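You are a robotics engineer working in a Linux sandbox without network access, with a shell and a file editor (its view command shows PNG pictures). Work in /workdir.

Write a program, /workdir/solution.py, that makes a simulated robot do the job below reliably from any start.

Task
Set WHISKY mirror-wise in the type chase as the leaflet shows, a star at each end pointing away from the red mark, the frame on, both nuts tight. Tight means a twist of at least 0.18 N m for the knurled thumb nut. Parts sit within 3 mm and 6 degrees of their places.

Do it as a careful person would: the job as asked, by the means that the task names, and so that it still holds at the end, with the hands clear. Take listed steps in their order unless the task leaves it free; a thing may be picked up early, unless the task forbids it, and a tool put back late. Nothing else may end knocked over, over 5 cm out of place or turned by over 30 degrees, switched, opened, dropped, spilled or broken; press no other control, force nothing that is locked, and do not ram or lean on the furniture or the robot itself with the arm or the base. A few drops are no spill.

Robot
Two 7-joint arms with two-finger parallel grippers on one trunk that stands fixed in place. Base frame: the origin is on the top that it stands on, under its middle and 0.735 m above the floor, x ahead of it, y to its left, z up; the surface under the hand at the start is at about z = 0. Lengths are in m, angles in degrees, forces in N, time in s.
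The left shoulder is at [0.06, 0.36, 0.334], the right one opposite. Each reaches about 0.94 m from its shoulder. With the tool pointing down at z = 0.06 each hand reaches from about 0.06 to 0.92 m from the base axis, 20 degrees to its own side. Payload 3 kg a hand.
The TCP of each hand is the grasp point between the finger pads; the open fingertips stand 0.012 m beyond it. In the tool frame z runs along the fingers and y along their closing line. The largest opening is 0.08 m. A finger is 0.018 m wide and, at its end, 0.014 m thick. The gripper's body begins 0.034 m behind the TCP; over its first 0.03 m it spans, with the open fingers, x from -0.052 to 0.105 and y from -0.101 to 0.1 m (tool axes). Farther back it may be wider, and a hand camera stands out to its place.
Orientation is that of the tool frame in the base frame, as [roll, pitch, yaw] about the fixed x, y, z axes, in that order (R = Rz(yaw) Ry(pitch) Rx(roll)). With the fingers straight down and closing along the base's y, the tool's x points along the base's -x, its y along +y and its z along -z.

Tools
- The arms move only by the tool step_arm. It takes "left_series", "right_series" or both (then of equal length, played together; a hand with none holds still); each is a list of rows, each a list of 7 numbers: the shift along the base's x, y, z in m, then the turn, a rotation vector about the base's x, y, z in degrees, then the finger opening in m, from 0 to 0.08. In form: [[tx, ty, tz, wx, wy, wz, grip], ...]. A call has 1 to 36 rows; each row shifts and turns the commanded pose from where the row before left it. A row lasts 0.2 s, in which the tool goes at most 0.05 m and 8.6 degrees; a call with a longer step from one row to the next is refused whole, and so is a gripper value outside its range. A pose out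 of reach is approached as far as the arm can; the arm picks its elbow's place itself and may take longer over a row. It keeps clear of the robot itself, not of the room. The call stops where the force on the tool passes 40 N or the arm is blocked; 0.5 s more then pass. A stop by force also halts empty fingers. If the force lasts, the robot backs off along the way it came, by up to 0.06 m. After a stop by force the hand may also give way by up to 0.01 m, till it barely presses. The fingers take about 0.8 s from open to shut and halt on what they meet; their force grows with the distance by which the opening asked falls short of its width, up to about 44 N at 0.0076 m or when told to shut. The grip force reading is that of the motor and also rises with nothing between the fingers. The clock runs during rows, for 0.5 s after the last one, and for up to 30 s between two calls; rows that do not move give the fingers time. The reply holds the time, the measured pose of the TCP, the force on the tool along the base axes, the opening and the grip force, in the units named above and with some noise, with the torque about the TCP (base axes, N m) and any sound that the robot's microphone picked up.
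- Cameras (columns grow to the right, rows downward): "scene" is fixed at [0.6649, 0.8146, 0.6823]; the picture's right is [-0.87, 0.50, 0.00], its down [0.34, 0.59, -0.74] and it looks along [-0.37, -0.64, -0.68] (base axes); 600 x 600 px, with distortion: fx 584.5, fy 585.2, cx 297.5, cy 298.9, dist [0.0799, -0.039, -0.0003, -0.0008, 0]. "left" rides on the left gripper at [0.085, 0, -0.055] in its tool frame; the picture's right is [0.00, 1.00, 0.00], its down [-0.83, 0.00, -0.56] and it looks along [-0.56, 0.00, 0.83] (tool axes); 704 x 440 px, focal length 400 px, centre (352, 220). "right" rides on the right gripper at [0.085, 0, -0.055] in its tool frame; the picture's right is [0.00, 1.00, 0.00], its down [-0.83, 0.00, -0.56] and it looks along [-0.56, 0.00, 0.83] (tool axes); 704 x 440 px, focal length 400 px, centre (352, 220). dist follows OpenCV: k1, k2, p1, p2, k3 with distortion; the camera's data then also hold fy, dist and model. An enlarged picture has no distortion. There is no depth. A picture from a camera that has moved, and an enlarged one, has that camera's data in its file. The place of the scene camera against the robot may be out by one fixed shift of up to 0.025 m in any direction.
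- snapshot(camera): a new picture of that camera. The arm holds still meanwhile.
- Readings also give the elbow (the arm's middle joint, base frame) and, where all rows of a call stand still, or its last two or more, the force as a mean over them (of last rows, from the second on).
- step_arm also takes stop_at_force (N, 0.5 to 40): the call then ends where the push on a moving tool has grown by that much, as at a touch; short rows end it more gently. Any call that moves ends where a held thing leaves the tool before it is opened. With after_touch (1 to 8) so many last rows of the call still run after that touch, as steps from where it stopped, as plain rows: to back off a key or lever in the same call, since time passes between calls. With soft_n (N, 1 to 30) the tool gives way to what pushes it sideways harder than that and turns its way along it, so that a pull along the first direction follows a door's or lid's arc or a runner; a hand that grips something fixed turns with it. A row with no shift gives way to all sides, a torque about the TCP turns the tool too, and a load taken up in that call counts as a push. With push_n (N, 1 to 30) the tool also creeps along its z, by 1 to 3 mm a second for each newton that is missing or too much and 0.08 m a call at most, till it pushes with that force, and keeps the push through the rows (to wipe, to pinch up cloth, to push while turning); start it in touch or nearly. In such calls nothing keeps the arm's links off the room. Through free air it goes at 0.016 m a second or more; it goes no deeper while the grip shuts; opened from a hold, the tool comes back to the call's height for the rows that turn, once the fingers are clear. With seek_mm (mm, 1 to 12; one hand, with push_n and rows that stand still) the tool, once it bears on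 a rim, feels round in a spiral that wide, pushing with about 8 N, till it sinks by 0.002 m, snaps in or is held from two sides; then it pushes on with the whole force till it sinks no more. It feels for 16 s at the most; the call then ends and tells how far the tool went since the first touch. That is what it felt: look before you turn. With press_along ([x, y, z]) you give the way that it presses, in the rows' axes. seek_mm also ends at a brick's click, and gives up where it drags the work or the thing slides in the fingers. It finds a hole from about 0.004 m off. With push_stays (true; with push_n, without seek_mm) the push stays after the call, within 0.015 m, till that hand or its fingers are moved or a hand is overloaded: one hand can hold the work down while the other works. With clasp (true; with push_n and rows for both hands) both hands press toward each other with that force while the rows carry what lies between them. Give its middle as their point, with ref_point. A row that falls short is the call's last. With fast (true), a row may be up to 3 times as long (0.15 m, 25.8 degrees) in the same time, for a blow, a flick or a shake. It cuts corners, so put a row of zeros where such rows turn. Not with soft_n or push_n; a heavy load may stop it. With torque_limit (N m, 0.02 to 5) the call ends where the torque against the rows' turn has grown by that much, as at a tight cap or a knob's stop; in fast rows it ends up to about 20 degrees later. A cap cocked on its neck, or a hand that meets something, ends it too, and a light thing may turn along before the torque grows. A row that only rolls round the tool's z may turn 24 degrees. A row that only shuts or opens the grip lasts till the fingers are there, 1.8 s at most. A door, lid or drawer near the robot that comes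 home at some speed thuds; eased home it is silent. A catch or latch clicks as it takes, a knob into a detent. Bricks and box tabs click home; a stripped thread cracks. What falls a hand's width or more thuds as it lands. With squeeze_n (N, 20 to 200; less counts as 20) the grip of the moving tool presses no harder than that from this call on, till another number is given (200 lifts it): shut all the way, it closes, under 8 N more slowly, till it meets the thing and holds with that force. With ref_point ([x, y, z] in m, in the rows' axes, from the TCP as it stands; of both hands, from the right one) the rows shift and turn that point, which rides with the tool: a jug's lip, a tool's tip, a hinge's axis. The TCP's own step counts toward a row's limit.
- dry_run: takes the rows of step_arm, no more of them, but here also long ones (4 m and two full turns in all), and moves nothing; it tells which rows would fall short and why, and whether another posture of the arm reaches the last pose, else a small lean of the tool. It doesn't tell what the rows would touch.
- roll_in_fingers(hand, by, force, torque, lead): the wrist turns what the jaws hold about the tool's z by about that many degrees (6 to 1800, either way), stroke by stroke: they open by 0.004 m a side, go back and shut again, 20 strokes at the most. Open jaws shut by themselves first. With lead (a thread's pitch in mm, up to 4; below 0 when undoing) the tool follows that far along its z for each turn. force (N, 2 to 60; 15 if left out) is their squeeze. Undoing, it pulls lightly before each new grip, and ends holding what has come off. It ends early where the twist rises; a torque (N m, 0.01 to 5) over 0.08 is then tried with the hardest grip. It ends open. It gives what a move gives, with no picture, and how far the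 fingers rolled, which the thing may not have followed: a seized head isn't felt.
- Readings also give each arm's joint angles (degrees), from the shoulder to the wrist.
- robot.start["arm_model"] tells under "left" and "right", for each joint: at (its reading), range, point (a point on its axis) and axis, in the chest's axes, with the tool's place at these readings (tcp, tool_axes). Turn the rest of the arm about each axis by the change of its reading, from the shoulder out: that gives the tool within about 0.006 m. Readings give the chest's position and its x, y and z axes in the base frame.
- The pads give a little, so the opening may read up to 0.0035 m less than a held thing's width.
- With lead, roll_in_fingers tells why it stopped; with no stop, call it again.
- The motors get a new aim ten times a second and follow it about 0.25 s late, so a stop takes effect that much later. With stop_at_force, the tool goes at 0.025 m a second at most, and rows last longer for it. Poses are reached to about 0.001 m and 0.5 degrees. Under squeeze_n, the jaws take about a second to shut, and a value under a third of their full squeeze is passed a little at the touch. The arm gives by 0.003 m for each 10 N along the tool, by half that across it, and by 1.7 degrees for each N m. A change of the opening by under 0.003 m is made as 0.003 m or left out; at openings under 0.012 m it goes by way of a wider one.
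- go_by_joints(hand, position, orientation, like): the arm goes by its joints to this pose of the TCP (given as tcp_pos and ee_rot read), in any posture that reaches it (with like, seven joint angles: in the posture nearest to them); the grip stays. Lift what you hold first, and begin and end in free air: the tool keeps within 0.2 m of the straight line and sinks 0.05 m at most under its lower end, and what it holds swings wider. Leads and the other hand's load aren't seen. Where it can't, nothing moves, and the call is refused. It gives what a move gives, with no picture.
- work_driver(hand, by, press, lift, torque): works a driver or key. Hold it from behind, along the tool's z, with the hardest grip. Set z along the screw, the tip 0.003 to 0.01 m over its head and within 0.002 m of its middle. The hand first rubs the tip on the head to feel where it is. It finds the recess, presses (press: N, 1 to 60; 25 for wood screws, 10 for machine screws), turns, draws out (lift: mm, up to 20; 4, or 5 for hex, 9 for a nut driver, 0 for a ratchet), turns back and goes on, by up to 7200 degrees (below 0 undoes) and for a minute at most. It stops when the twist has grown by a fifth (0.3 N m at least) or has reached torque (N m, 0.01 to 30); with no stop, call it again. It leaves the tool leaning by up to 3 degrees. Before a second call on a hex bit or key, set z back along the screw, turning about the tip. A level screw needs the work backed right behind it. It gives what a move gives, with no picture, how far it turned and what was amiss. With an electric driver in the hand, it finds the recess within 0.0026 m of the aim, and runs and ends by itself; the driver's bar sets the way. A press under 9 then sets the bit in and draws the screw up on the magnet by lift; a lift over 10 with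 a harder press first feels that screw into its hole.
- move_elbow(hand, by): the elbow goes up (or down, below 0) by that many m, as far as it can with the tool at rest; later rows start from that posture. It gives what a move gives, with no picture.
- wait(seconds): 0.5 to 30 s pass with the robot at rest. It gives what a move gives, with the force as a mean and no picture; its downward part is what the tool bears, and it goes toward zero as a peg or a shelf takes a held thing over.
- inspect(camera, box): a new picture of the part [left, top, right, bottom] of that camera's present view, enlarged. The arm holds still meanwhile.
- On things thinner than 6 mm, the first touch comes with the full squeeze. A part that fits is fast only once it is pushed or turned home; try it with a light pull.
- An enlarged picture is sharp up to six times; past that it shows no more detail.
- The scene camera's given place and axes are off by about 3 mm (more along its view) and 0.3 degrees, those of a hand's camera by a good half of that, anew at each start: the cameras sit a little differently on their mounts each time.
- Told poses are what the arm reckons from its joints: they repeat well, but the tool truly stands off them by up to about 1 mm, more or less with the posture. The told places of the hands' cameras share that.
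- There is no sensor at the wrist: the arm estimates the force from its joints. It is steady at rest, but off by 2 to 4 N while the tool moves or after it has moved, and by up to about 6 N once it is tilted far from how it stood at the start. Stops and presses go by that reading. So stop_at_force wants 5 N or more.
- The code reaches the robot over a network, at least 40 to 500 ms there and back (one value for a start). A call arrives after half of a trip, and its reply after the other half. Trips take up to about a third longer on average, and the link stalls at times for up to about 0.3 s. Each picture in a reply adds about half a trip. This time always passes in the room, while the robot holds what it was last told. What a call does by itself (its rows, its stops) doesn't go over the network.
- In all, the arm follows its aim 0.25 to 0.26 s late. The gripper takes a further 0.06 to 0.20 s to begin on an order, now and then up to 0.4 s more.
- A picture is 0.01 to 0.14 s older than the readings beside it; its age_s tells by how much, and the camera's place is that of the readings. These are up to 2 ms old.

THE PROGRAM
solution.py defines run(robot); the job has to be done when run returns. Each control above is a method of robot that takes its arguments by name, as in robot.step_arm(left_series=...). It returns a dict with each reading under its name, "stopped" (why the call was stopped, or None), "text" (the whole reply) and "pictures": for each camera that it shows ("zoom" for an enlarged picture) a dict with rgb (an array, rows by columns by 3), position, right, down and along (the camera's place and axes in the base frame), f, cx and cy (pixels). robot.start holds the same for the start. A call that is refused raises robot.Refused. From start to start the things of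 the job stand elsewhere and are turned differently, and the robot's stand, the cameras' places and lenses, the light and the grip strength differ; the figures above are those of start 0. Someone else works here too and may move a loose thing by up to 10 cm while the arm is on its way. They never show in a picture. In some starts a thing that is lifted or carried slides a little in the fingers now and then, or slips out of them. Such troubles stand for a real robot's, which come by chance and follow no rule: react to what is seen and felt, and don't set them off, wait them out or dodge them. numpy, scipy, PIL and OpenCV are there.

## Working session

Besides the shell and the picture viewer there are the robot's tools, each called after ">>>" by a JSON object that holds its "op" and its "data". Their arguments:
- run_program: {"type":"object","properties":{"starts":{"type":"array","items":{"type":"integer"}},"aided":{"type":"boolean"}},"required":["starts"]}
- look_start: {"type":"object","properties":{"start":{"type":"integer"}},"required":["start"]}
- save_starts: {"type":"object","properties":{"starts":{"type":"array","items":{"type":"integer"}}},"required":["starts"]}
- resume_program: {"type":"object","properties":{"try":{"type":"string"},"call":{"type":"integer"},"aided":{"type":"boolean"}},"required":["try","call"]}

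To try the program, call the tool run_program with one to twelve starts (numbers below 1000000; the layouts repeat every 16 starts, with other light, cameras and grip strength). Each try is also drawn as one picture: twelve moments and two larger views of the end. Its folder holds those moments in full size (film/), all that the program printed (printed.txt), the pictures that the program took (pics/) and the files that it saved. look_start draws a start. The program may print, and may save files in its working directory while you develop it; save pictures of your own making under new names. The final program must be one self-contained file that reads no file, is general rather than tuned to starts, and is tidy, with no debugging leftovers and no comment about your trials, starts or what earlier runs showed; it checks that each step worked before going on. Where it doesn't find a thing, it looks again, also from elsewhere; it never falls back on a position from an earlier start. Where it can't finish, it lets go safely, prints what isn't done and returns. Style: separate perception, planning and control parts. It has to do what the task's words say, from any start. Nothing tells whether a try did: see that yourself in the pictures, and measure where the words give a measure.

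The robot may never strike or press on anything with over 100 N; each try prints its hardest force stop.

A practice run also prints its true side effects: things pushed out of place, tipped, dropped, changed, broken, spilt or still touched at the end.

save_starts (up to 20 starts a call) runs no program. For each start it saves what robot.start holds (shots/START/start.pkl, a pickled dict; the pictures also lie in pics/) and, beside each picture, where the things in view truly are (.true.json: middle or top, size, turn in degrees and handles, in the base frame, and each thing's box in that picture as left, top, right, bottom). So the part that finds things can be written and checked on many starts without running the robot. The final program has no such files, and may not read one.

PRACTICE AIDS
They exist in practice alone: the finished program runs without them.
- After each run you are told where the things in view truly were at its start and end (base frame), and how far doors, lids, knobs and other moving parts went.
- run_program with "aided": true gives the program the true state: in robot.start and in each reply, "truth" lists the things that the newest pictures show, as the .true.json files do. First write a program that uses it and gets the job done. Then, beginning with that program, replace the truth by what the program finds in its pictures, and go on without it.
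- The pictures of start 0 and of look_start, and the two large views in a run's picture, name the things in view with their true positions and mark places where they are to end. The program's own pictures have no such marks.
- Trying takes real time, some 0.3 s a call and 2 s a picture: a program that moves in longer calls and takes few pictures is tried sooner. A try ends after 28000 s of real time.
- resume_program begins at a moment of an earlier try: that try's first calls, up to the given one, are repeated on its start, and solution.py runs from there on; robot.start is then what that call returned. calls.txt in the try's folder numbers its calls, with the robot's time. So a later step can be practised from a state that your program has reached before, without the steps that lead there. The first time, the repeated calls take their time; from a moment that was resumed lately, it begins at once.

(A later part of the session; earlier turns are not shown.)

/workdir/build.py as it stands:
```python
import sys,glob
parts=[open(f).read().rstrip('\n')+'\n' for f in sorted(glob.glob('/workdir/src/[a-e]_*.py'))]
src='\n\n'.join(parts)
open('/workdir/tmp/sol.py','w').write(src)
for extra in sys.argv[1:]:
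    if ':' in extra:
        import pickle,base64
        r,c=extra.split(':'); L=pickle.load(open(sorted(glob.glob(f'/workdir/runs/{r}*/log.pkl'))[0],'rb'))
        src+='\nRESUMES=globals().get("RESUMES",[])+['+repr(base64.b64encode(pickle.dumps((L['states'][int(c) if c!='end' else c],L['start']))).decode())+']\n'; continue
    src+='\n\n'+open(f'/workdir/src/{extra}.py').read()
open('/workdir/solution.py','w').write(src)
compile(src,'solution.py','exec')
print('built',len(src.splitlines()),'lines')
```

View /workdir/tmp/o.png

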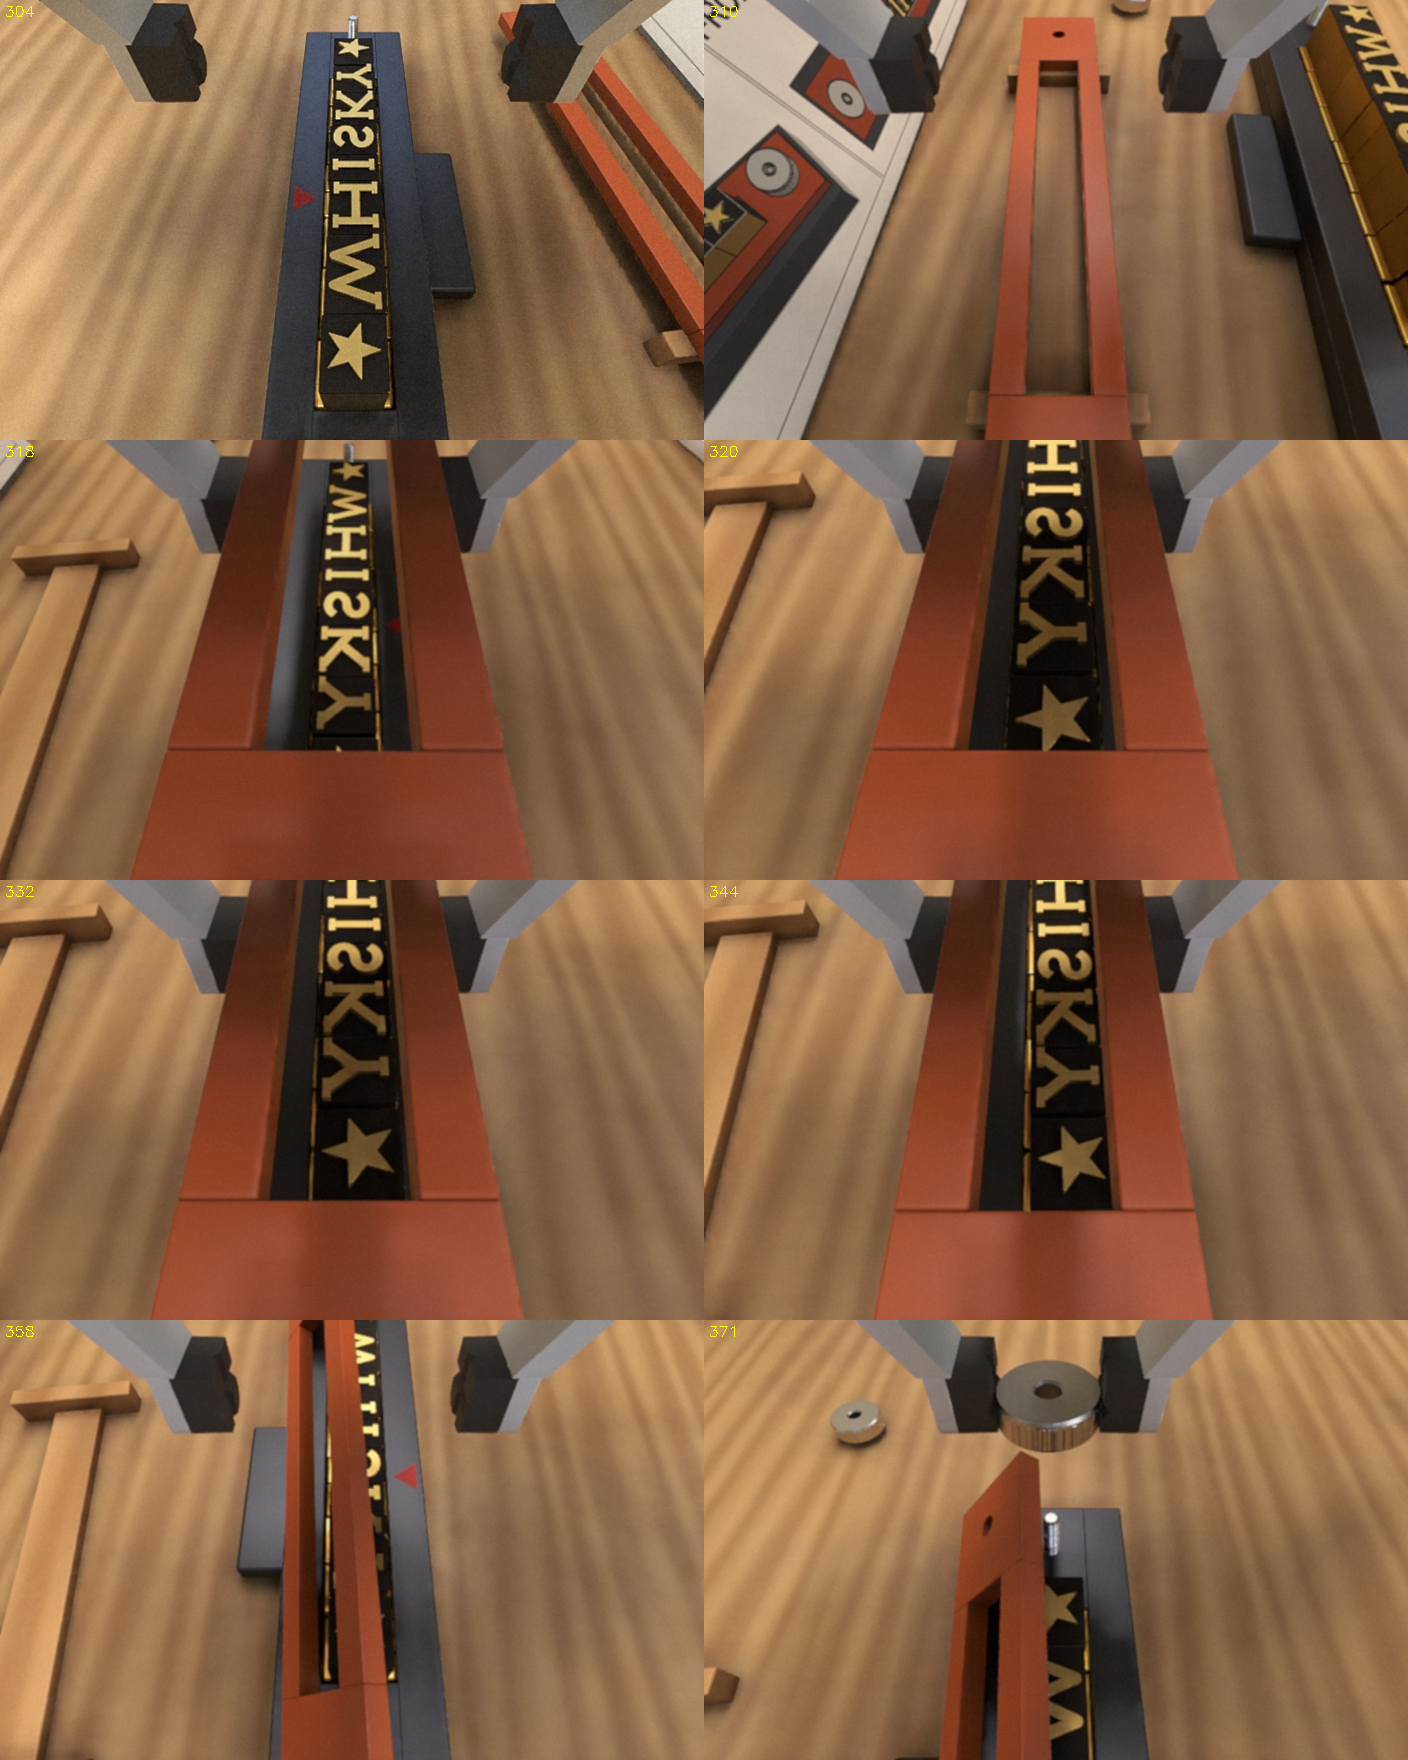

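```bash
cd /workdir; python3 build.py dev
```

```text
built 2324 lines
```

>>> {"op": "run_program", "data": {"starts": [82], "aided": true}}

```text
start 82: the program ran to its end; ended at 1158 s after 561 calls; force stops 0; side effects: none; picture: runs/047_start82/film.png
truly, at the start (base frame, m): steel type chase middle [0.395, 0.224, 0.022], turned -135.0 degrees; brass star type middle [0.333, 0.262, 0.019], turned -145.0 degrees; brass letter y type middle [0.192, 0.146, 0.019], turned 129.0 degrees; brass letter k type middle [0.405, 0.38, 0.019], turned -121.0 degrees; brass letter s type middle [0.271, 0.205, 0.019], turned -42.0 degrees; brass letter i type middle [0.34, 0.356, 0.019], turned 105.0 degrees; brass letter h type middle [0.187, 0.287, 0.019], turned -78.0 degrees; brass letter w type middle [0.269, 0.288, 0.019], turned -41.0 degrees; brass star type middle [0.521, 0.442, 0.019], turned -47.0 degrees; orange clamp frame middle [0.505, 0.155, 0.018], turned -128.0 degrees; knurled thumb nut middle [0.318, 0.007, 0.007], turned 13.0 degrees; knurled thumb nut middle [0.35, 0.043, 0.007], turned 134.0 degrees; strap stamp leaflet middle [0.634, 0.035, 0.133], turned -132.0 degrees; frame rest middle [0.505, 0.155, 0.007], turned -128.0 degrees
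truly, at the end (base frame, m): steel type chase middle [0.395, 0.224, 0.022], turned -135.0 degrees; brass star type middle [0.44, 0.285, 0.029], turned -135.0 degrees; brass letter y type middle [0.424, 0.268, 0.029], turned -135.0 degrees; brass letter k type middle [0.409, 0.254, 0.029], turned -135.0 degrees; brass letter s type middle [0.396, 0.24, 0.029], turned 45.0 degrees; brass letter i type middle [0.385, 0.229, 0.029], turned -135.0 degrees; brass letter h type middle [0.371, 0.215, 0.029], turned -135.0 degrees; brass letter w type middle [0.353, 0.196, 0.029], turned -135.0 degrees; brass star type middle [0.334, 0.178, 0.029], turned -135.0 degrees; orange clamp frame middle [0.387, 0.23, 0.026], turned -135.0 degrees; knurled thumb nut middle [0.467, 0.312, 0.037], turned -31.0 degrees; knurled thumb nut middle [0.307, 0.151, 0.037], turned -62.0 degrees
Setback: the star is not where it was.
Done: the line is set, the frame is on and both nuts are tight.
```

```bash
cd /workdir; ls; wc -l src/*.py
```

```text
build.py
pics
runs
shots
solution.py
src
src_v1
src_v2
src_v3
src_v4
src_v5
src_v6
src_v7
src_v8
start0
tmp
   215 src/a_head.py
   781 src/b_perception.py
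   510 src/c_planning.py
   210 src/d_control.py
   124 src/dev.py
   474 src/e_job.py
    23 src/x1.py
     3 src/x2.py
    23 src/x_drop.py
  2363 total
```

```bash
cd /workdir; cat src/a_head.py; cat src/e_job.py
```

```text
"""Set WHISKY mirror-wise in the type chase, put the frame on and tighten both nuts.

The file has five parts: geometry, perception, planning, control and the job itself.
Lengths are in mm and angles in degrees, except where the robot is spoken to. A pose is a
4 x 4 matrix. A part's origin is the middle of its underside. The chase's y axis points away
from the red mark, and a type's y axis points to the top of its glyph.
"""
from collections import Counter, namedtuple
from contextlib import suppress
from dataclasses import dataclass, replace
from functools import lru_cache
from itertools import chain, islice, product

import cv2
import numpy as np
from numpy.lib.stride_tricks import sliding_window_view
from scipy.spatial.transform import Rotation

# ======================================================================================
# Geometry
# ======================================================================================

CHASE = (269.8, 59.8, 22.0)
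POCKET = (174.4, 27.7)
POCKET_FLOOR = 11.0
TAB = (79.5, 22.0, 9.3)
MARK = (7.35, -27.35, -16.8)    # the red triangle: half its width, y of its base and of its tip
STUD_X, STUD_TOP = 113.0, 43.0
FRAME = (264.0, 44.0, 8.0)
WINDOW = (176.0, 22.0)
FRAME_HOLE = 3.85
FRAME_SEAT, NUT_SEAT = 22.5, 30.5
REST = (190.0, 60.0, 14.0)
NUT_RADIUS, NUT_HEIGHT, NUT_PITCH = 13.5, 13.0, 1.0
NUT_FACE, NUT_BORE = 12.8, 3.92      # radii on its top
NUT_COLLAR = (7.2, 4.3)              # radius and height of what is under its knurl
TYPE_WIDTH = {"star": 23.1, "W": 29.3, "H": 24.7, "I": 14.1, "S": 17.1, "K": 21.6, "Y": 20.1}
BODY_DEPTH, BODY_TOP, GLYPH_TOP = 20.0, 36.0, 38.0
FOOT_DEPTH, FOOT_TOP = 25.8, 12.0
LEAFLET_WIDTH, LEAFLET_LENGTH, LEAFLET_LEAN = 420.0, 320.0, 35.0

# The leaflet's order of setting: from right to left as seen from the red mark.
LINE = ("star", "W", "H", "I", "S", "K", "Y", "star")

# The turn after which a part looks and fits the same again, where that is less than a full one.
PERIOD = {"H": 180, "I": 180, "S": 180, "frame": 180, "nut": 15}


def mirrored(half):
    return half + [(-x, y) for x, y in reversed(half) if x != 0]


def half_turned(half):
    return half + [(-x, -y) for x, y in half]


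# Outlines of the glyphs as they look on the types from above, counter-clockwise.
GLYPHS = {
    "star": mirrored([(0, -4.1), (5, -7.4), (3.3, -1.6), (8.1, 2.1), (2.1, 2.2), (0, 7.9)]),
    "W": mirrored([(0, 1.4), (4.1, -7.7), (5.1, -8.5), (6.3, -8.2), (6.8, -7.5), (12, 6.2),
                   (13.5, 6.2), (13.5, 8), (8, 8), (8, 6.2), (8.8, 6.2), (5.3, -3.2),
                   (1.3, 5.5), (0.5, 6.3)]),
    "H": mirrored([(6.1, -1.5), (6.1, -6.2), (4.85, -6.2), (4.85, -8), (10.3, -8), (10.3, -6.2),
                   (9, -6.2), (9, 6.2), (10.3, 6.2), (10.3, 8), (4.85, 8), (4.85, 6.2),
                   (6.1, 6.2), (6.1, 1.5)]),
    "I": mirrored([(2.75, -8), (2.75, -6.2), (1.45, -6.2), (1.45, 6.2), (2.75, 6.2), (2.75, 8)]),
    "S": half_turned([(-0.3, 8.2), (-2, 8), (-3.6, 7.4), (-5.2, 6.1), (-5.7, 5.2), (-3.4, 3.6),
                      (-2.1, 4.9), (-0.2, 5.4), (1.1, 5.2), (2.9, 4.3), (3.2, 3.7), (3.2, 3),
                      (2, 1.8), (-2.1, 1.2), (-4.7, -0.2), (-5.9, -1.7), (-6.2, -3.7),
                      (-5.7, -5.4), (-3.8, -7.2), (-1.6, -8.1)]),
    "K": [(-9.8, 8), (-9.8, 6.2), (-7.9, 6.2), (-1, 1.1), (-8.2, -6.2), (-9.8, -6.2), (-9.8, -8),
          (-4.4, -8), (-4.3, -6.4), (1.5, -0.6), (4.6, -2.8), (4.6, -6.2), (3.3, -6.2), (3.3, -8),
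          (8.8, -8), (8.8, -6.2), (7.5, -6.2), (7.5, 6.2), (8.8, 6.2), (8.8, 8), (3.3, 8),
          (3.3, 6.2), (4.6, 6.2), (4.6, 0.8), (-4.1, 6.8), (-4.4, 8)],
    "Y": mirrored([(2.75, -8), (2.75, -6.2), (1.5, -6.2), (1.5, -0.6), (7.4, 6.2), (9, 6.2),
                   (9, 8), (3.6, 8), (3.6, 6.2), (0, 2.2)]),
}

# A box, given by its pose and by its lowest and highest corner in that pose's axes.
Box = namedtuple("Box", "pose low high")


@dataclass(eq=False)
class Part:
    """A thing of the job: a glyph's name, "nut", "frame", "chase", "rest" or "leaflet".
    Something that was felt but not seen is an "obstacle".

    Members are parts that go with it; their poses are in its axes. A fallen part may lie in
    any way and on anything.
    """
    kind: str
    pose: np.ndarray
    score: float = 1.0
    members: tuple = ()
    fallen: bool = False


def pose_of(x=0.0, y=0.0, z=0.0, roll=0.0, pitch=0.0, yaw=0.0):
    pose = np.eye(4)
    pose[:3, :3] = Rotation.from_euler("xyz", [roll, pitch, yaw], degrees=True).as_matrix()
    pose[:3, 3] = x, y, z
    return pose


def inverse(pose):
    return np.linalg.inv(pose)


def transform(pose, points):
    return np.asarray(points, float) @ pose[:3, :3].T + pose[:3, 3]


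def raised(pose, height):
    return pose_of(z=height) @ pose


def at_height(pose, z):
    return raised(pose, z - pose[2, 3])


def yaw_of(pose):
    return np.degrees(np.arctan2(pose[1, 0], pose[0, 0]))


def tilt_of(pose):
    return np.degrees(np.arccos(np.clip(pose[2, 2], -1, 1)))


def wrap(angle):
    return (angle + 180.0) % 360.0 - 180.0


def apart(a, b):
    """Level distance between two poses."""
    return np.linalg.norm(a[:2, 3] - b[:2, 3])


def turn_between(a, b):
    return abs(wrap(yaw_of(a) - yaw_of(b)))


def difference(start, end):
    """Shift and rotation vector, in the base's axes, that lead from one pose to another."""
    turn = Rotation.from_matrix(end[:3, :3] @ start[:3, :3].T).as_rotvec(degrees=True)
    return np.r_[end[:3, 3] - start[:3, 3], turn]


def stepped(pose, step):
    """The pose after a shift and a rotation vector in the base's axes."""
    result = pose.copy()
    result[:3, :3] = Rotation.from_rotvec(step[3:], degrees=True).as_matrix() @ pose[:3, :3]
    result[:3, 3] += step[:3]
    return result


def block(pose, length, width, top, bottom=0.0, x=0.0, y=0.0):
    return Box(pose, np.array([x - length / 2, y - width / 2, bottom]),
               np.array([x + length / 2, y + width / 2, top]))


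def walls(pose, size, hole):
    """The four blocks round an oblong hole."""
    (length, width, height), (end, rail) = size, (np.array(size[:2]) - hole) / 2
    return [box for side in (-1, 1) for box in (
        block(pose, length, rail, height, y=side * (width - rail) / 2),
        block(pose, end, width, height, x=side * (length - end) / 2))]


def corners_of(box, margin=0.0):
    return transform(box.pose, list(product(*zip(box.low - margin, box.high + margin))))


def members_of(part):
    """A part's members in the base frame."""
    return [Part(member.kind, part.pose @ member.pose) for member in part.members]


def twins_of(part):
    """All the poses that describe a part equally well."""
    return [part.pose @ pose_of(yaw=yaw) for yaw in range(0, 360, PERIOD.get(part.kind, 360))]


def boxes_of(part):
    """The room that a part takes up."""
    pose = part.pose
    if part.kind == "chase":
        return [*walls(pose, CHASE, POCKET), block(pose, *CHASE[:2], POCKET_FLOOR),
                block(pose, *TAB, y=(CHASE[1] + TAB[1]) / 2),
                block(pose, 6, 6, STUD_TOP, x=STUD_X), block(pose, 6, 6, STUD_TOP, x=-STUD_X)]
    if part.kind == "frame":
        return walls(pose, FRAME, WINDOW)
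    if part.kind == "rest":
        return [block(pose, REST[0], 20, REST[2])] + [
            block(pose, 12, REST[1], REST[2], x=side * (REST[0] / 2 - 6)) for side in (-1, 1)]
    if part.kind == "nut":
        return [block(pose, 2 * NUT_RADIUS, 2 * NUT_RADIUS, NUT_HEIGHT)]
    if part.kind == "obstacle":
        return [block(pose, 60, 60, GLYPH_TOP)]
    if part.kind == "leaflet":
        sheet = pose @ pose_of(roll=-LEAFLET_LEAN) @ pose_of(y=-3)    # it is only seen from afar
        return [block(sheet, LEAFLET_WIDTH + 20, 150, LEAFLET_LENGTH, y=75)]
    width = TYPE_WIDTH[part.kind]
    return [block(pose, width, BODY_DEPTH, BODY_TOP), block(pose, width, FOOT_DEPTH, FOOT_TOP)]


def all_boxes(parts):
    return [box for part in parts for box in boxes_of(part)]


def finger_boxes(tool, opening):
    """The room that the two fingers take up."""
    return [box for side in (-1, 1) for box in (
        block(tool, 18, 14, 12, -7, y=side * (opening / 2 + 7)),
        block(tool, 20, 20, -7, -20, y=side * (opening / 2 + 10)),
        block(tool, 21, 26, -20, -36, y=side * (opening / 2 + 13)))]
# ======================================================================================
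# The job
# ======================================================================================

# Where a hand waits: its bearing and distance from the shoulder, and its height.
PARKING = {"left": (50.0, 420.0, 450.0), "right": (25.0, 330.0, 480.0)}

# Places for a hand's camera, high over the top: the hand, x, y, heading and pitch. The first
# four are always visited, the others while something is missing.
SURVEY = [("left", 380, 270, -45, 0), ("left", 260, 150, -45, CAMERA_DOWN),
          ("left", 380, 270, -45, CAMERA_DOWN), ("left", 500, 390, -45, CAMERA_DOWN),
          ("left", 370, 540, 20, CAMERA_DOWN), ("right", 250, -60, 55, CAMERA_DOWN),
          ("right", 290, 200, 70, CAMERA_DOWN), ("left", 580, 500, 15, CAMERA_DOWN),
          ("left", 200, 640, 60, CAMERA_DOWN)]
TRIES = 7
NUT_OPENING = 2 * NUT_RADIUS + 7
TIGHT, FIRM = 0.2, 0.35    # N m: the twist that a nut must bear, and the one that it is then given
JAMMED = 0.5               # N m, as the arm reads it while it turns


class Job:
    def __init__(self, robot):
        readings = dict(robot.start)
        self.hands = {side: Hand(robot, side, readings) for side in ("left", "right")}
        self.arms = {side: hand.arm for side, hand in self.hands.items()}
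        self.scene = Scene([arm.shoulder for arm in self.arms.values()])
        self.hand = self.hands["right"]    # the hand at work
        self.doubts, self.Refused = [], robot.Refused

    def missing(self):
        """The parts that are not yet in the chase, each at its place there."""
        return plan_members()[len(self.scene.chase.members) if self.scene.chase else 0:]

    # ---- Getting about

    def travel(self, goal, then=()):
        """Go to a pose by a free way, from which the arm can also go on to some further poses."""
        hand = self.hand
        routes = plan_routes(hand.arm, self.scene, hand.pose, hand.read("joint angles")[6], goal,
                             max(hand.width, hand.opening), hand.held)
        for legs in routes:
            if hand.can_follow([pose for leg in legs for pose in leg[1:]] + list(then)):
                return hand.go_by(legs)
        raise NoWay(f"the {hand.side} hand has no free way")

    def park(self):
        bearing, radius, height = PARKING[self.hand.side]
        spot = pose_of(*self.hand.arm.shoulder[:2], height, yaw=bearing) @ pose_of(x=radius)
        self.travel(tool_pose(spot[:3, 3], bearing))

    def use(self, side):
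        """Make room for one hand by parking the other."""
        if self.hand.side != side:
            self.park()
            self.hand = self.hands[side]
        return self.hand

    # ---- Looking

    def survey(self):
        """Look over the top till all that is still needed has been found."""
        scene, views, found = self.scene, [], []
        for place in SURVEY:
            with suppress(NoWay):
                side, x, y, heading, pitch = place
                hand = self.use(side)
                hand.opening = 80.0
                self.travel(camera_over(x, y, 450, heading, pitch))
                views.append(hand.look_sharply() if pitch else hand.look())
                found += find_types(views[-1]) + find_nuts(views[-1]) if pitch else []
            if len(views) == 4:
                scene.loose = []
            if len(views) == 4 or len(views) > 4 and not (scene.chase and scene.leaflet):
                self.locate_fixtures(views)
            if len(views) >= 4 and scene.chase and scene.leaflet:
                self.take_stock(views, found, 0.7 if place == SURVEY[-1] else 0.8)
                if not self.lost():
                    break
        if len(views) < 4:
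            raise Setback("the top could not be looked over")
        if not (scene.chase and scene.leaflet):
            raise Setback("the chase or the leaflet was not found")
        scene.standing += [part.pose[:2, 3] for part in scene.loose if not part.fallen]

    def lost(self):
        """The kinds of the parts that are still needed and are not known to lie anywhere."""
        return (Counter(part.kind for part in self.missing())
                - Counter(part.kind for part in self.scene.loose))

    def locate_fixtures(self, views):
        """Find the leaflet and the chase. The next part may have dropped into its place there."""
        scene = self.scene
        members = scene.chase.members if scene.chase else ()
        chase = confirm(views, scene.chase, (6, 6, 0, 0, 0, 2.5)) if members else None
        chase = chase or find_chase(views)
        scene.leaflet = scene.leaflet or find_leaflet(views)
        if chase:
            scene.chase = chase = replace(chase, members=members)
            for part in self.missing()[:1]:
                part = find_in_place(views, Part(part.kind, chase.pose @ part.pose), scene.boxes())
                if part:
                    chase.members += (Part(part.kind, inverse(chase.pose) @ part.pose),)

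    def take_stock(self, views, found, least):
        """Note where the loose parts are. A fallen one needs some least score to be believed."""
        scene = self.scene
        sharp = [view for view in views[1:] if view.calibrated]
        scene.loose = [part for part in scene.loose if part.kind == "frame"]
        scene.loose += [part for part in distinct(scene.strangers(found))
                        if not is_upside_down(views, part)]
        frame = find_frame(views, scene.leaflet) if self.lost()["frame"] else None
        if frame:
            scene.rest = scene.rest or Part("rest", at_height(frame.pose, 0))
            scene.loose.append(find_fallen_frame(sharp, scene.parts(), frame) if sharp else frame)
        wanted = self.lost() - Counter(["frame"])
        if sharp and wanted:
            scene.loose += find_fallen(sharp, scene.parts(), wanted, least)

    def calibrate(self, side):
        """Find how the camera sits on a hand, from looks at the chase as the wrist turns."""
        hand, chase, views = self.use(side), self.scene.chase, []
        for tool in plan_looks(hand.arm, chase.pose):
            self.travel(tool)
            views.append(hand.look())
        found = calibrate(views, chase)
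        if found is None:
            raise Setback("the chase is not where it was")
        hand.mount, chase.pose = found
        hand.calibrated = True

    def measure_chase(self, view, with_members=False):
        """The chase's pose as the arm reckons it in its present posture."""
        hidden = boxes_of(self.hand.load()) if self.hand.held else []
        pose = measure_chase(view, self.scene.chase, hidden, with_members)
< truncated lines 350-370 >
...scene.chase.members if other is not member)
        holder = Part("chase", chase, members=others)
        hidden = all_boxes([holder, *members_of(holder)])
        fit = fit_edges(views, Part(member.kind, chase @ member.pose), spread, hidden)
        if fit.support[1] > least:
            member.pose = inverse(chase) @ fit.pose
        return fit.support[1] > least

    def check_way_down(self, view, tool, opening):
        """Make sure that nothing has been put where the hand is about to go."""
        strangers = self.scene.strangers(find_types(view) + find_nuts(view))
        if gap_between(transform(tool, hand_points(round(opening))), all_boxes(strangers)) < 2:
            raise Setback("something has been moved into the hand's way")

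    # ---- Taking parts

    def take(self, part, grasp):
        hand, grip = self.use(grasp.side), grasp.grip
        if not hand.calibrated:
            self.calibrate(grasp.side)
        hand.opening = grip.opening
        tool = grasp.pose @ grip.aim
        self.travel(at_height(tool, HOVER), then=[tool])
        view = hand.look()
        pose = (measure_fallen(view, part, self.scene.boxes(but=[part])) if part.fallen
                else measure_upright(view, Part(part.kind, grasp.pose)))
        if pose is None:
            raise Setback(f"the {part.kind} is not where it was")
        part.pose, tool = pose, pose @ grip.aim
        self.check_way_down(view, tool, hand.opening)
        hand.follow([[hand.pose, at_height(tool, max(70, tool[2, 3] + 25))]])
        if not hand.feel_to(tool, 5.0, 10.0):
            hand.settle(tool, 0.4, 0.6, 2)
        elif not part.fallen or hand.pose[2, 3] > tool[2, 3] + 4:
            raise Setback(f"the fingers met something beside the {part.kind}")
        hand.shut()
        if not (hand.width > 5 if part.fallen else -3.0 < hand.width - grip.width < 1.5):
            hand.open(grip.opening)
            raise Setback(f"the fingers did not get the {part.kind}")
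        hand.held = Part(part.kind, inverse(grip.hold), fallen=part.fallen)
        hand.held_width = min(hand.width, grip.width)
        self.scene.loose.remove(part)
        hand.lift()

    def carry_to_free_spot(self, place):
        """Bring the load over a spot where it can be left; the answer is the tool's pose there."""
        hand = self.hand
        for tool in plan_set_downs(self.arms, self.scene, hand.side, hand.held, place):
            with suppress(NoWay):
                self.travel(at_height(tool, HOVER), then=[tool])
                return tool
        raise Stuck(f"there is no room to set the {hand.held.kind} down")

    def set_down(self, place=None):
        """Leave the load on a free spot, from which it can be taken straight to its place."""
        hand, held = self.hand, self.hand.held
        for _ in range(3):
            hand.lift()
            with suppress(Setback):
                self.measure_load(hand.look())
            tool = self.carry_to_free_spot(place)
            force = 8.0 + abs(pitch_of(tool)) / 12    # a tipped hand reads its force less well
            if not (hand.feel_to(raised(tool, 12), 5.0, force)
                    and hand.feel_to(raised(tool, 12), 2.0, force + 4)):
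                break
            self.scene.loose.append(Part("obstacle", pose_of(*tool[:2, 3])))
        hand.feel_to(raised(tool, -1.0), 2.0, force)
        if held.fallen:
            self.scene.tried.append(tool)
        else:
            self.scene.loose.append(standing(held, hand.pose))
        hand.open(hand.width + 16)
        hand.lift()

    def take_any(self, kind, place):
        """Take a part of some kind, or else one that is in its way.

        The answer is whether it can go to the place as it is held.
        """
        for part, grasp in plan_pick(self.arms, self.scene, kind, place):
            with suppress(NoWay):
                self.take(part, grasp)
                return grasp.direct
        raise Setback(f"no {kind} was found that a hand can take")

    def fetch(self, kind, place):
        """Get a part into a hand, and bring it over its place in the chase."""
        for _ in range(5):
            if self.take_any(kind, place):
                tool = self.scene.chase.pose @ place @ inverse(self.hand.held.pose)
                with suppress(NoWay):
                    self.travel(at_height(tool, HOVER), then=[tool])
                    return self.hand
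            held = self.hand.held
            self.set_down(place if held.kind == kind else None)
            if held.fallen:
                self.survey()
        raise Setback(f"the {kind} could not be taken squarely")

    def aim(self, place):
        """Look at the load and at the chase; the answer is the tool's pose that seats the load."""
        view, held = self.hand.look(), self.hand.held
        self.measure_load(view)
        if not is_well_held(held.kind, inverse(held.pose)):
            raise Setback(f"the {held.kind} has slid in the fingers")
        chase = self.measure_chase(view, with_members=held.kind == "frame")
        return chase @ place @ inverse(held.pose)

    def shifted(self, tool, x=0.0, y=0.0, z=0.0):
        """A pose moved along the chase's axes."""
        return pose_of(*self.scene.chase.pose[:3, :3] @ (x, y, z)) @ tool

    def let_go(self, place):
        """Release the load, and check from above that it sits in its place."""
        hand, member = self.hand, Part(self.hand.held.kind, place)
        hand.open(hand.width + 14)
        hand.lift()
        view = hand.look()
        if not self.measure_member([view], self.measure_chase(view), member, (6, 2, 0, 0, 0, 3)):
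            raise Setback(f"the {member.kind} does not sit in its place")
        self.scene.chase.members += (member,)

    # ---- The steps

    def set_type(self, kind, place):
        """Lower a type beside its neighbour, and slide it up against it."""
        index = len(self.scene.chase.members)
        hand, rim = self.fetch(kind, place), CHASE[2] - POCKET_FLOOR + 2.5
        gap = 0.6 if index == len(LINE) - 1 else 2.0
        slack = 0.0
        if index:
            slack = max(slack, (slot_of(index - 1) - self.scene.chase.members[-1].pose)[0, 3])
        if hand.feel_to(self.shifted(self.aim(place), x=-4.0 - slack, z=rim), 5.0):
            raise Setback(f"the {kind} met something over the chase")
        for number in range(4):
            tool = self.aim(place)
            if number or slack > gap:
                hand.feel_to(self.shifted(tool, x=0.7, z=rim), 0.6)    # this closes up the line
            hand.feel_to(self.shifted(tool, x=-gap, z=rim), 1.0)
            hand.settle(self.shifted(tool, x=-gap, z=rim), 0.4)
            hand.feel_to(self.shifted(tool, x=-gap, z=1.5), 1.5)
            if number and hand.pose[2, 3] > tool[2, 3] + 5:
                hand.seek(2.0)
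            if hand.pose[2, 3] < tool[2, 3] + 5:
                return self.seat_type(place, tool, gap)
            hand.lift(tool[2, 3] + rim + 1)
        raise Setback(f"the {kind} does not go into the pocket")

    def seat_type(self, place, tool, gap):
        """Square a type up in the pocket, slide it to its place, and let it go."""
        hand = self.hand
        height = hand.pose[2, 3] - tool[2, 3]
        height = 1.5 if abs(height - 1.5) < 0.4 else height + 1.0    # clear of the floor
        hand.settle(self.shifted(tool, x=-gap, z=height), 0.25, rounds=6)
        hand.feel_to(self.shifted(tool, x=1.0 if gap > 1 else -gap, z=height - 0.8), 0.6)
        self.let_go(place)

    def check_line(self):
        """Measure the types, which the frame has to pass."""
        hand, chase = self.hand, self.scene.chase
        hand.opening = 80.0
        views = [tool_pose(chase.pose[:3, 3], yaw_of(chase.pose) + turn) for turn in (0, 180)]
        self.travel(at_height(max(views, key=hand.arm.room) @ pose_of(x=FRAME_GRIP_X), HOVER + 10))
        view = hand.look()
        pose = self.measure_chase(view)
        for index, member in enumerate(chase.members):
            member.pose = slot_of(index) @ pose_of(x=-0.5)
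            self.measure_member([view], pose, member, (1.5, 1.5, 0, 0, 0, 3))

    def set_frame(self, place):
        self.check_line()
        hand, over = self.fetch("frame", place), POCKET_FLOOR + GLYPH_TOP - FRAME_SEAT
        if hand.feel_to(raised(self.aim(place), over + 3), 5.0):
            raise Setback("the frame met something over the chase")
        for along in (0, 0, -0.5, 0.5, -1, 1):
            tool = self.shifted(self.aim(place), x=along)
            hand.settle(raised(tool, over), 0.2, 0.15, 8)
            if not hand.feel_to(raised(tool, 3), 1.5):
                hand.feel_to(raised(tool, -0.5), 0.6)
            if hand.pose[2, 3] < tool[2, 3] + 1.5:
                return self.let_go(place)
            hand.feel_to(raised(tool, over + 1), 3.0, 20.0)
        raise Setback("the frame does not go over the types")

    def put_on_nut(self, place):
        """Lower a nut over a stud till it bears on the thread, and give it a first turn."""
        hand, over = self.fetch("nut", place), STUD_TOP - NUT_SEAT
        if hand.feel_to(raised(self.aim(place), over + 16), 5.0):
            raise Setback("the nut met something over the chase")
        for _ in range(3):
            tool = self.aim(place)
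            chase = tool @ hand.held.pose @ inverse(place)
            hand.feel_to(raised(tool, over + 1.5), 4.0)
            hand.settle(raised(tool, over + 1.5), 0.3, 1.0, 3)
            hand.feel_to(raised(tool, 3), 1.0, 6.0)
            if hand.pose[2, 3] > tool[2, 3] + over - 4.5:
                hand.seek(3.0)
            self.measure_load(hand.look())
            nut = Part("nut", inverse(chase) @ hand.load().pose)
            if apart(nut.pose, place) < 6 and nut.pose[2, 3] < STUD_TOP - 4:
                hand.twist(STROKE / 2, 8.0, JAMMED, sink=0.5)
                hand.open(NUT_OPENING)
                nut.pose = at_height(place, nut.pose[2, 3])
                self.face_nut(nut)
                self.scene.chase.members += (nut,)
                return
            hand.lift(tool[2, 3] + over + 16)
        raise Setback("the nut does not go over the stud")

    def face_nut(self, nut):
        """Set the open fingers round a nut on its stud; the answer is its height over its seat."""
        hand, chase = self.hand, self.scene.chase
        heading = min((yaw_of(chase.pose) + turn for turn in (0, 180)),
                      key=lambda heading: abs(wrap(heading - heading_of(hand.pose))))
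        hand.follow([[hand.pose, tool_pose(hand.pose[:3, 3], heading)]])
        view = hand.look()
        if not self.measure_member([view], self.measure_chase(view), nut, (0.5, 0.5, 3, 1, 1, 0)):
            raise Setback("the nut is not on its stud")
        nut.pose = pose_of(np.sign(nut.pose[0, 3]) * STUD_X, 0, nut.pose[2, 3])
        hand.feel_to(tool_pose((chase.pose @ nut.pose)[:3, 3] + (0, 0, NUT_GRIP), heading), 1.0)
        return nut.pose[2, 3] - NUT_SEAT

    def run_nut_down(self, nut):
        """Turn a nut with a light grip till it is near its seat, pressing on it if it idles."""
        hand, height, idle, sink = self.hand, self.face_nut(nut), 0, 1.0
        start = heading_of(hand.pose) + STROKE / 2
        while height > 1.3 and idle < 3:
            count = int(np.clip(round((height - 0.9) / NUT_PITCH * 360 / STROKE), 2, 5))
            for stroke in range(count):
                hand.regrip(start, NUT_OPENING, rise=sink * (stroke > 0))
                if hand.twist(STROKE, 8.0 if sink else 16.0, JAMMED, sink):
                    break
            hand.open(NUT_OPENING)
            before, height = height, self.face_nut(nut)
            idle = idle + 1 if before - height < 0.08 * count else 0
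            sink = 1.0 * (idle > 0)
        if height > 2.0:
            raise Setback("the nut does not run down its stud")

    def tighten_nut(self):
        """Run the newest nut down, and tighten it with the hardest grip."""
        nut, chase = self.scene.chase.members[-1], self.scene.chase
        if apart(self.hand.pose, chase.pose @ nut.pose) > 5:
            side, tool = plan_nut_grip(self.arms, chase.pose @ nut.pose)
            self.use(side).opening = NUT_OPENING
            self.travel(at_height(tool, HOVER), then=[tool])
        self.run_nut_down(nut)
        hand = self.hand
        start = tool_pose(hand.pose[:3, 3], heading_of(hand.pose) + STROKE / 2 - 2)

        def stroke(torque):
            hand.follow([[hand.pose, start]])
            return hand.tighten(STROKE - 5, torque)

        tight = any(stroke(TIGHT) for _ in range(14))
        tight = stroke(FIRM) or stroke(FIRM) or tight
        if not tight or self.face_nut(nut) > 1.5:
            self.doubts.append("a nut may not be tight")
        hand.lift()

    def fit(self, count):
        """Bring the next part to its place, unless the chase already holds so many."""
        if len(self.scene.chase.members) >= count:
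            return
        part = self.missing()[0]
        if part.kind == "frame":
            self.set_frame(part.pose)
        elif part.kind == "nut":
            self.put_on_nut(part.pose)
        else:
            self.set_type(part.kind, part.pose)

    # ---- The whole

    def recover(self):
        """After a setback: free the hand, and see anew where everything is."""
        if self.hand.held:
            self.set_down()
        self.hand.open(max(self.hand.opening, self.hand.width + 8))
        self.hand.lift()
        self.survey()

    def attempt(self, step, *arguments):
        for number in range(TRIES):
            try:
                if number:
                    self.recover()
                return step(*arguments)
            except (Setback, self.Refused) as setback:
                print(f"Setback: {setback}.")
        raise Stuck("too many setbacks")

    def leave(self):
        """Let go of any load where it can stand, and take the hand away."""
        with suppress(Setback, Stuck, self.Refused):
            if self.hand.held:
                self.set_down()
        with suppress(Setback, self.Refused):
            self.hand.lift()
            self.park()

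    def do(self):
        steps = [("finding the parts", self.survey),
                 ("checking the camera", self.calibrate, "left")]
        for count, part in enumerate(plan_members(), 1):
            steps += [(f"fitting part {count} ({part.kind})", self.fit, count)]
            steps += [(f"tightening part {count}", self.tighten_nut)] * (part.kind == "nut")
        try:
            while steps:
                self.attempt(*steps[0][1:])
                steps.pop(0)
        except Stuck as reason:
            self.doubts.append(f"{reason}; not done: {', '.join(step[0] for step in steps)}")
        self.leave()
        print(f"Unfinished: {'; '.join(self.doubts)}." if self.doubts else
              "Done: the line is set, the frame is on and both nuts are tight.")


def run(robot):
    Job(robot).do()
```

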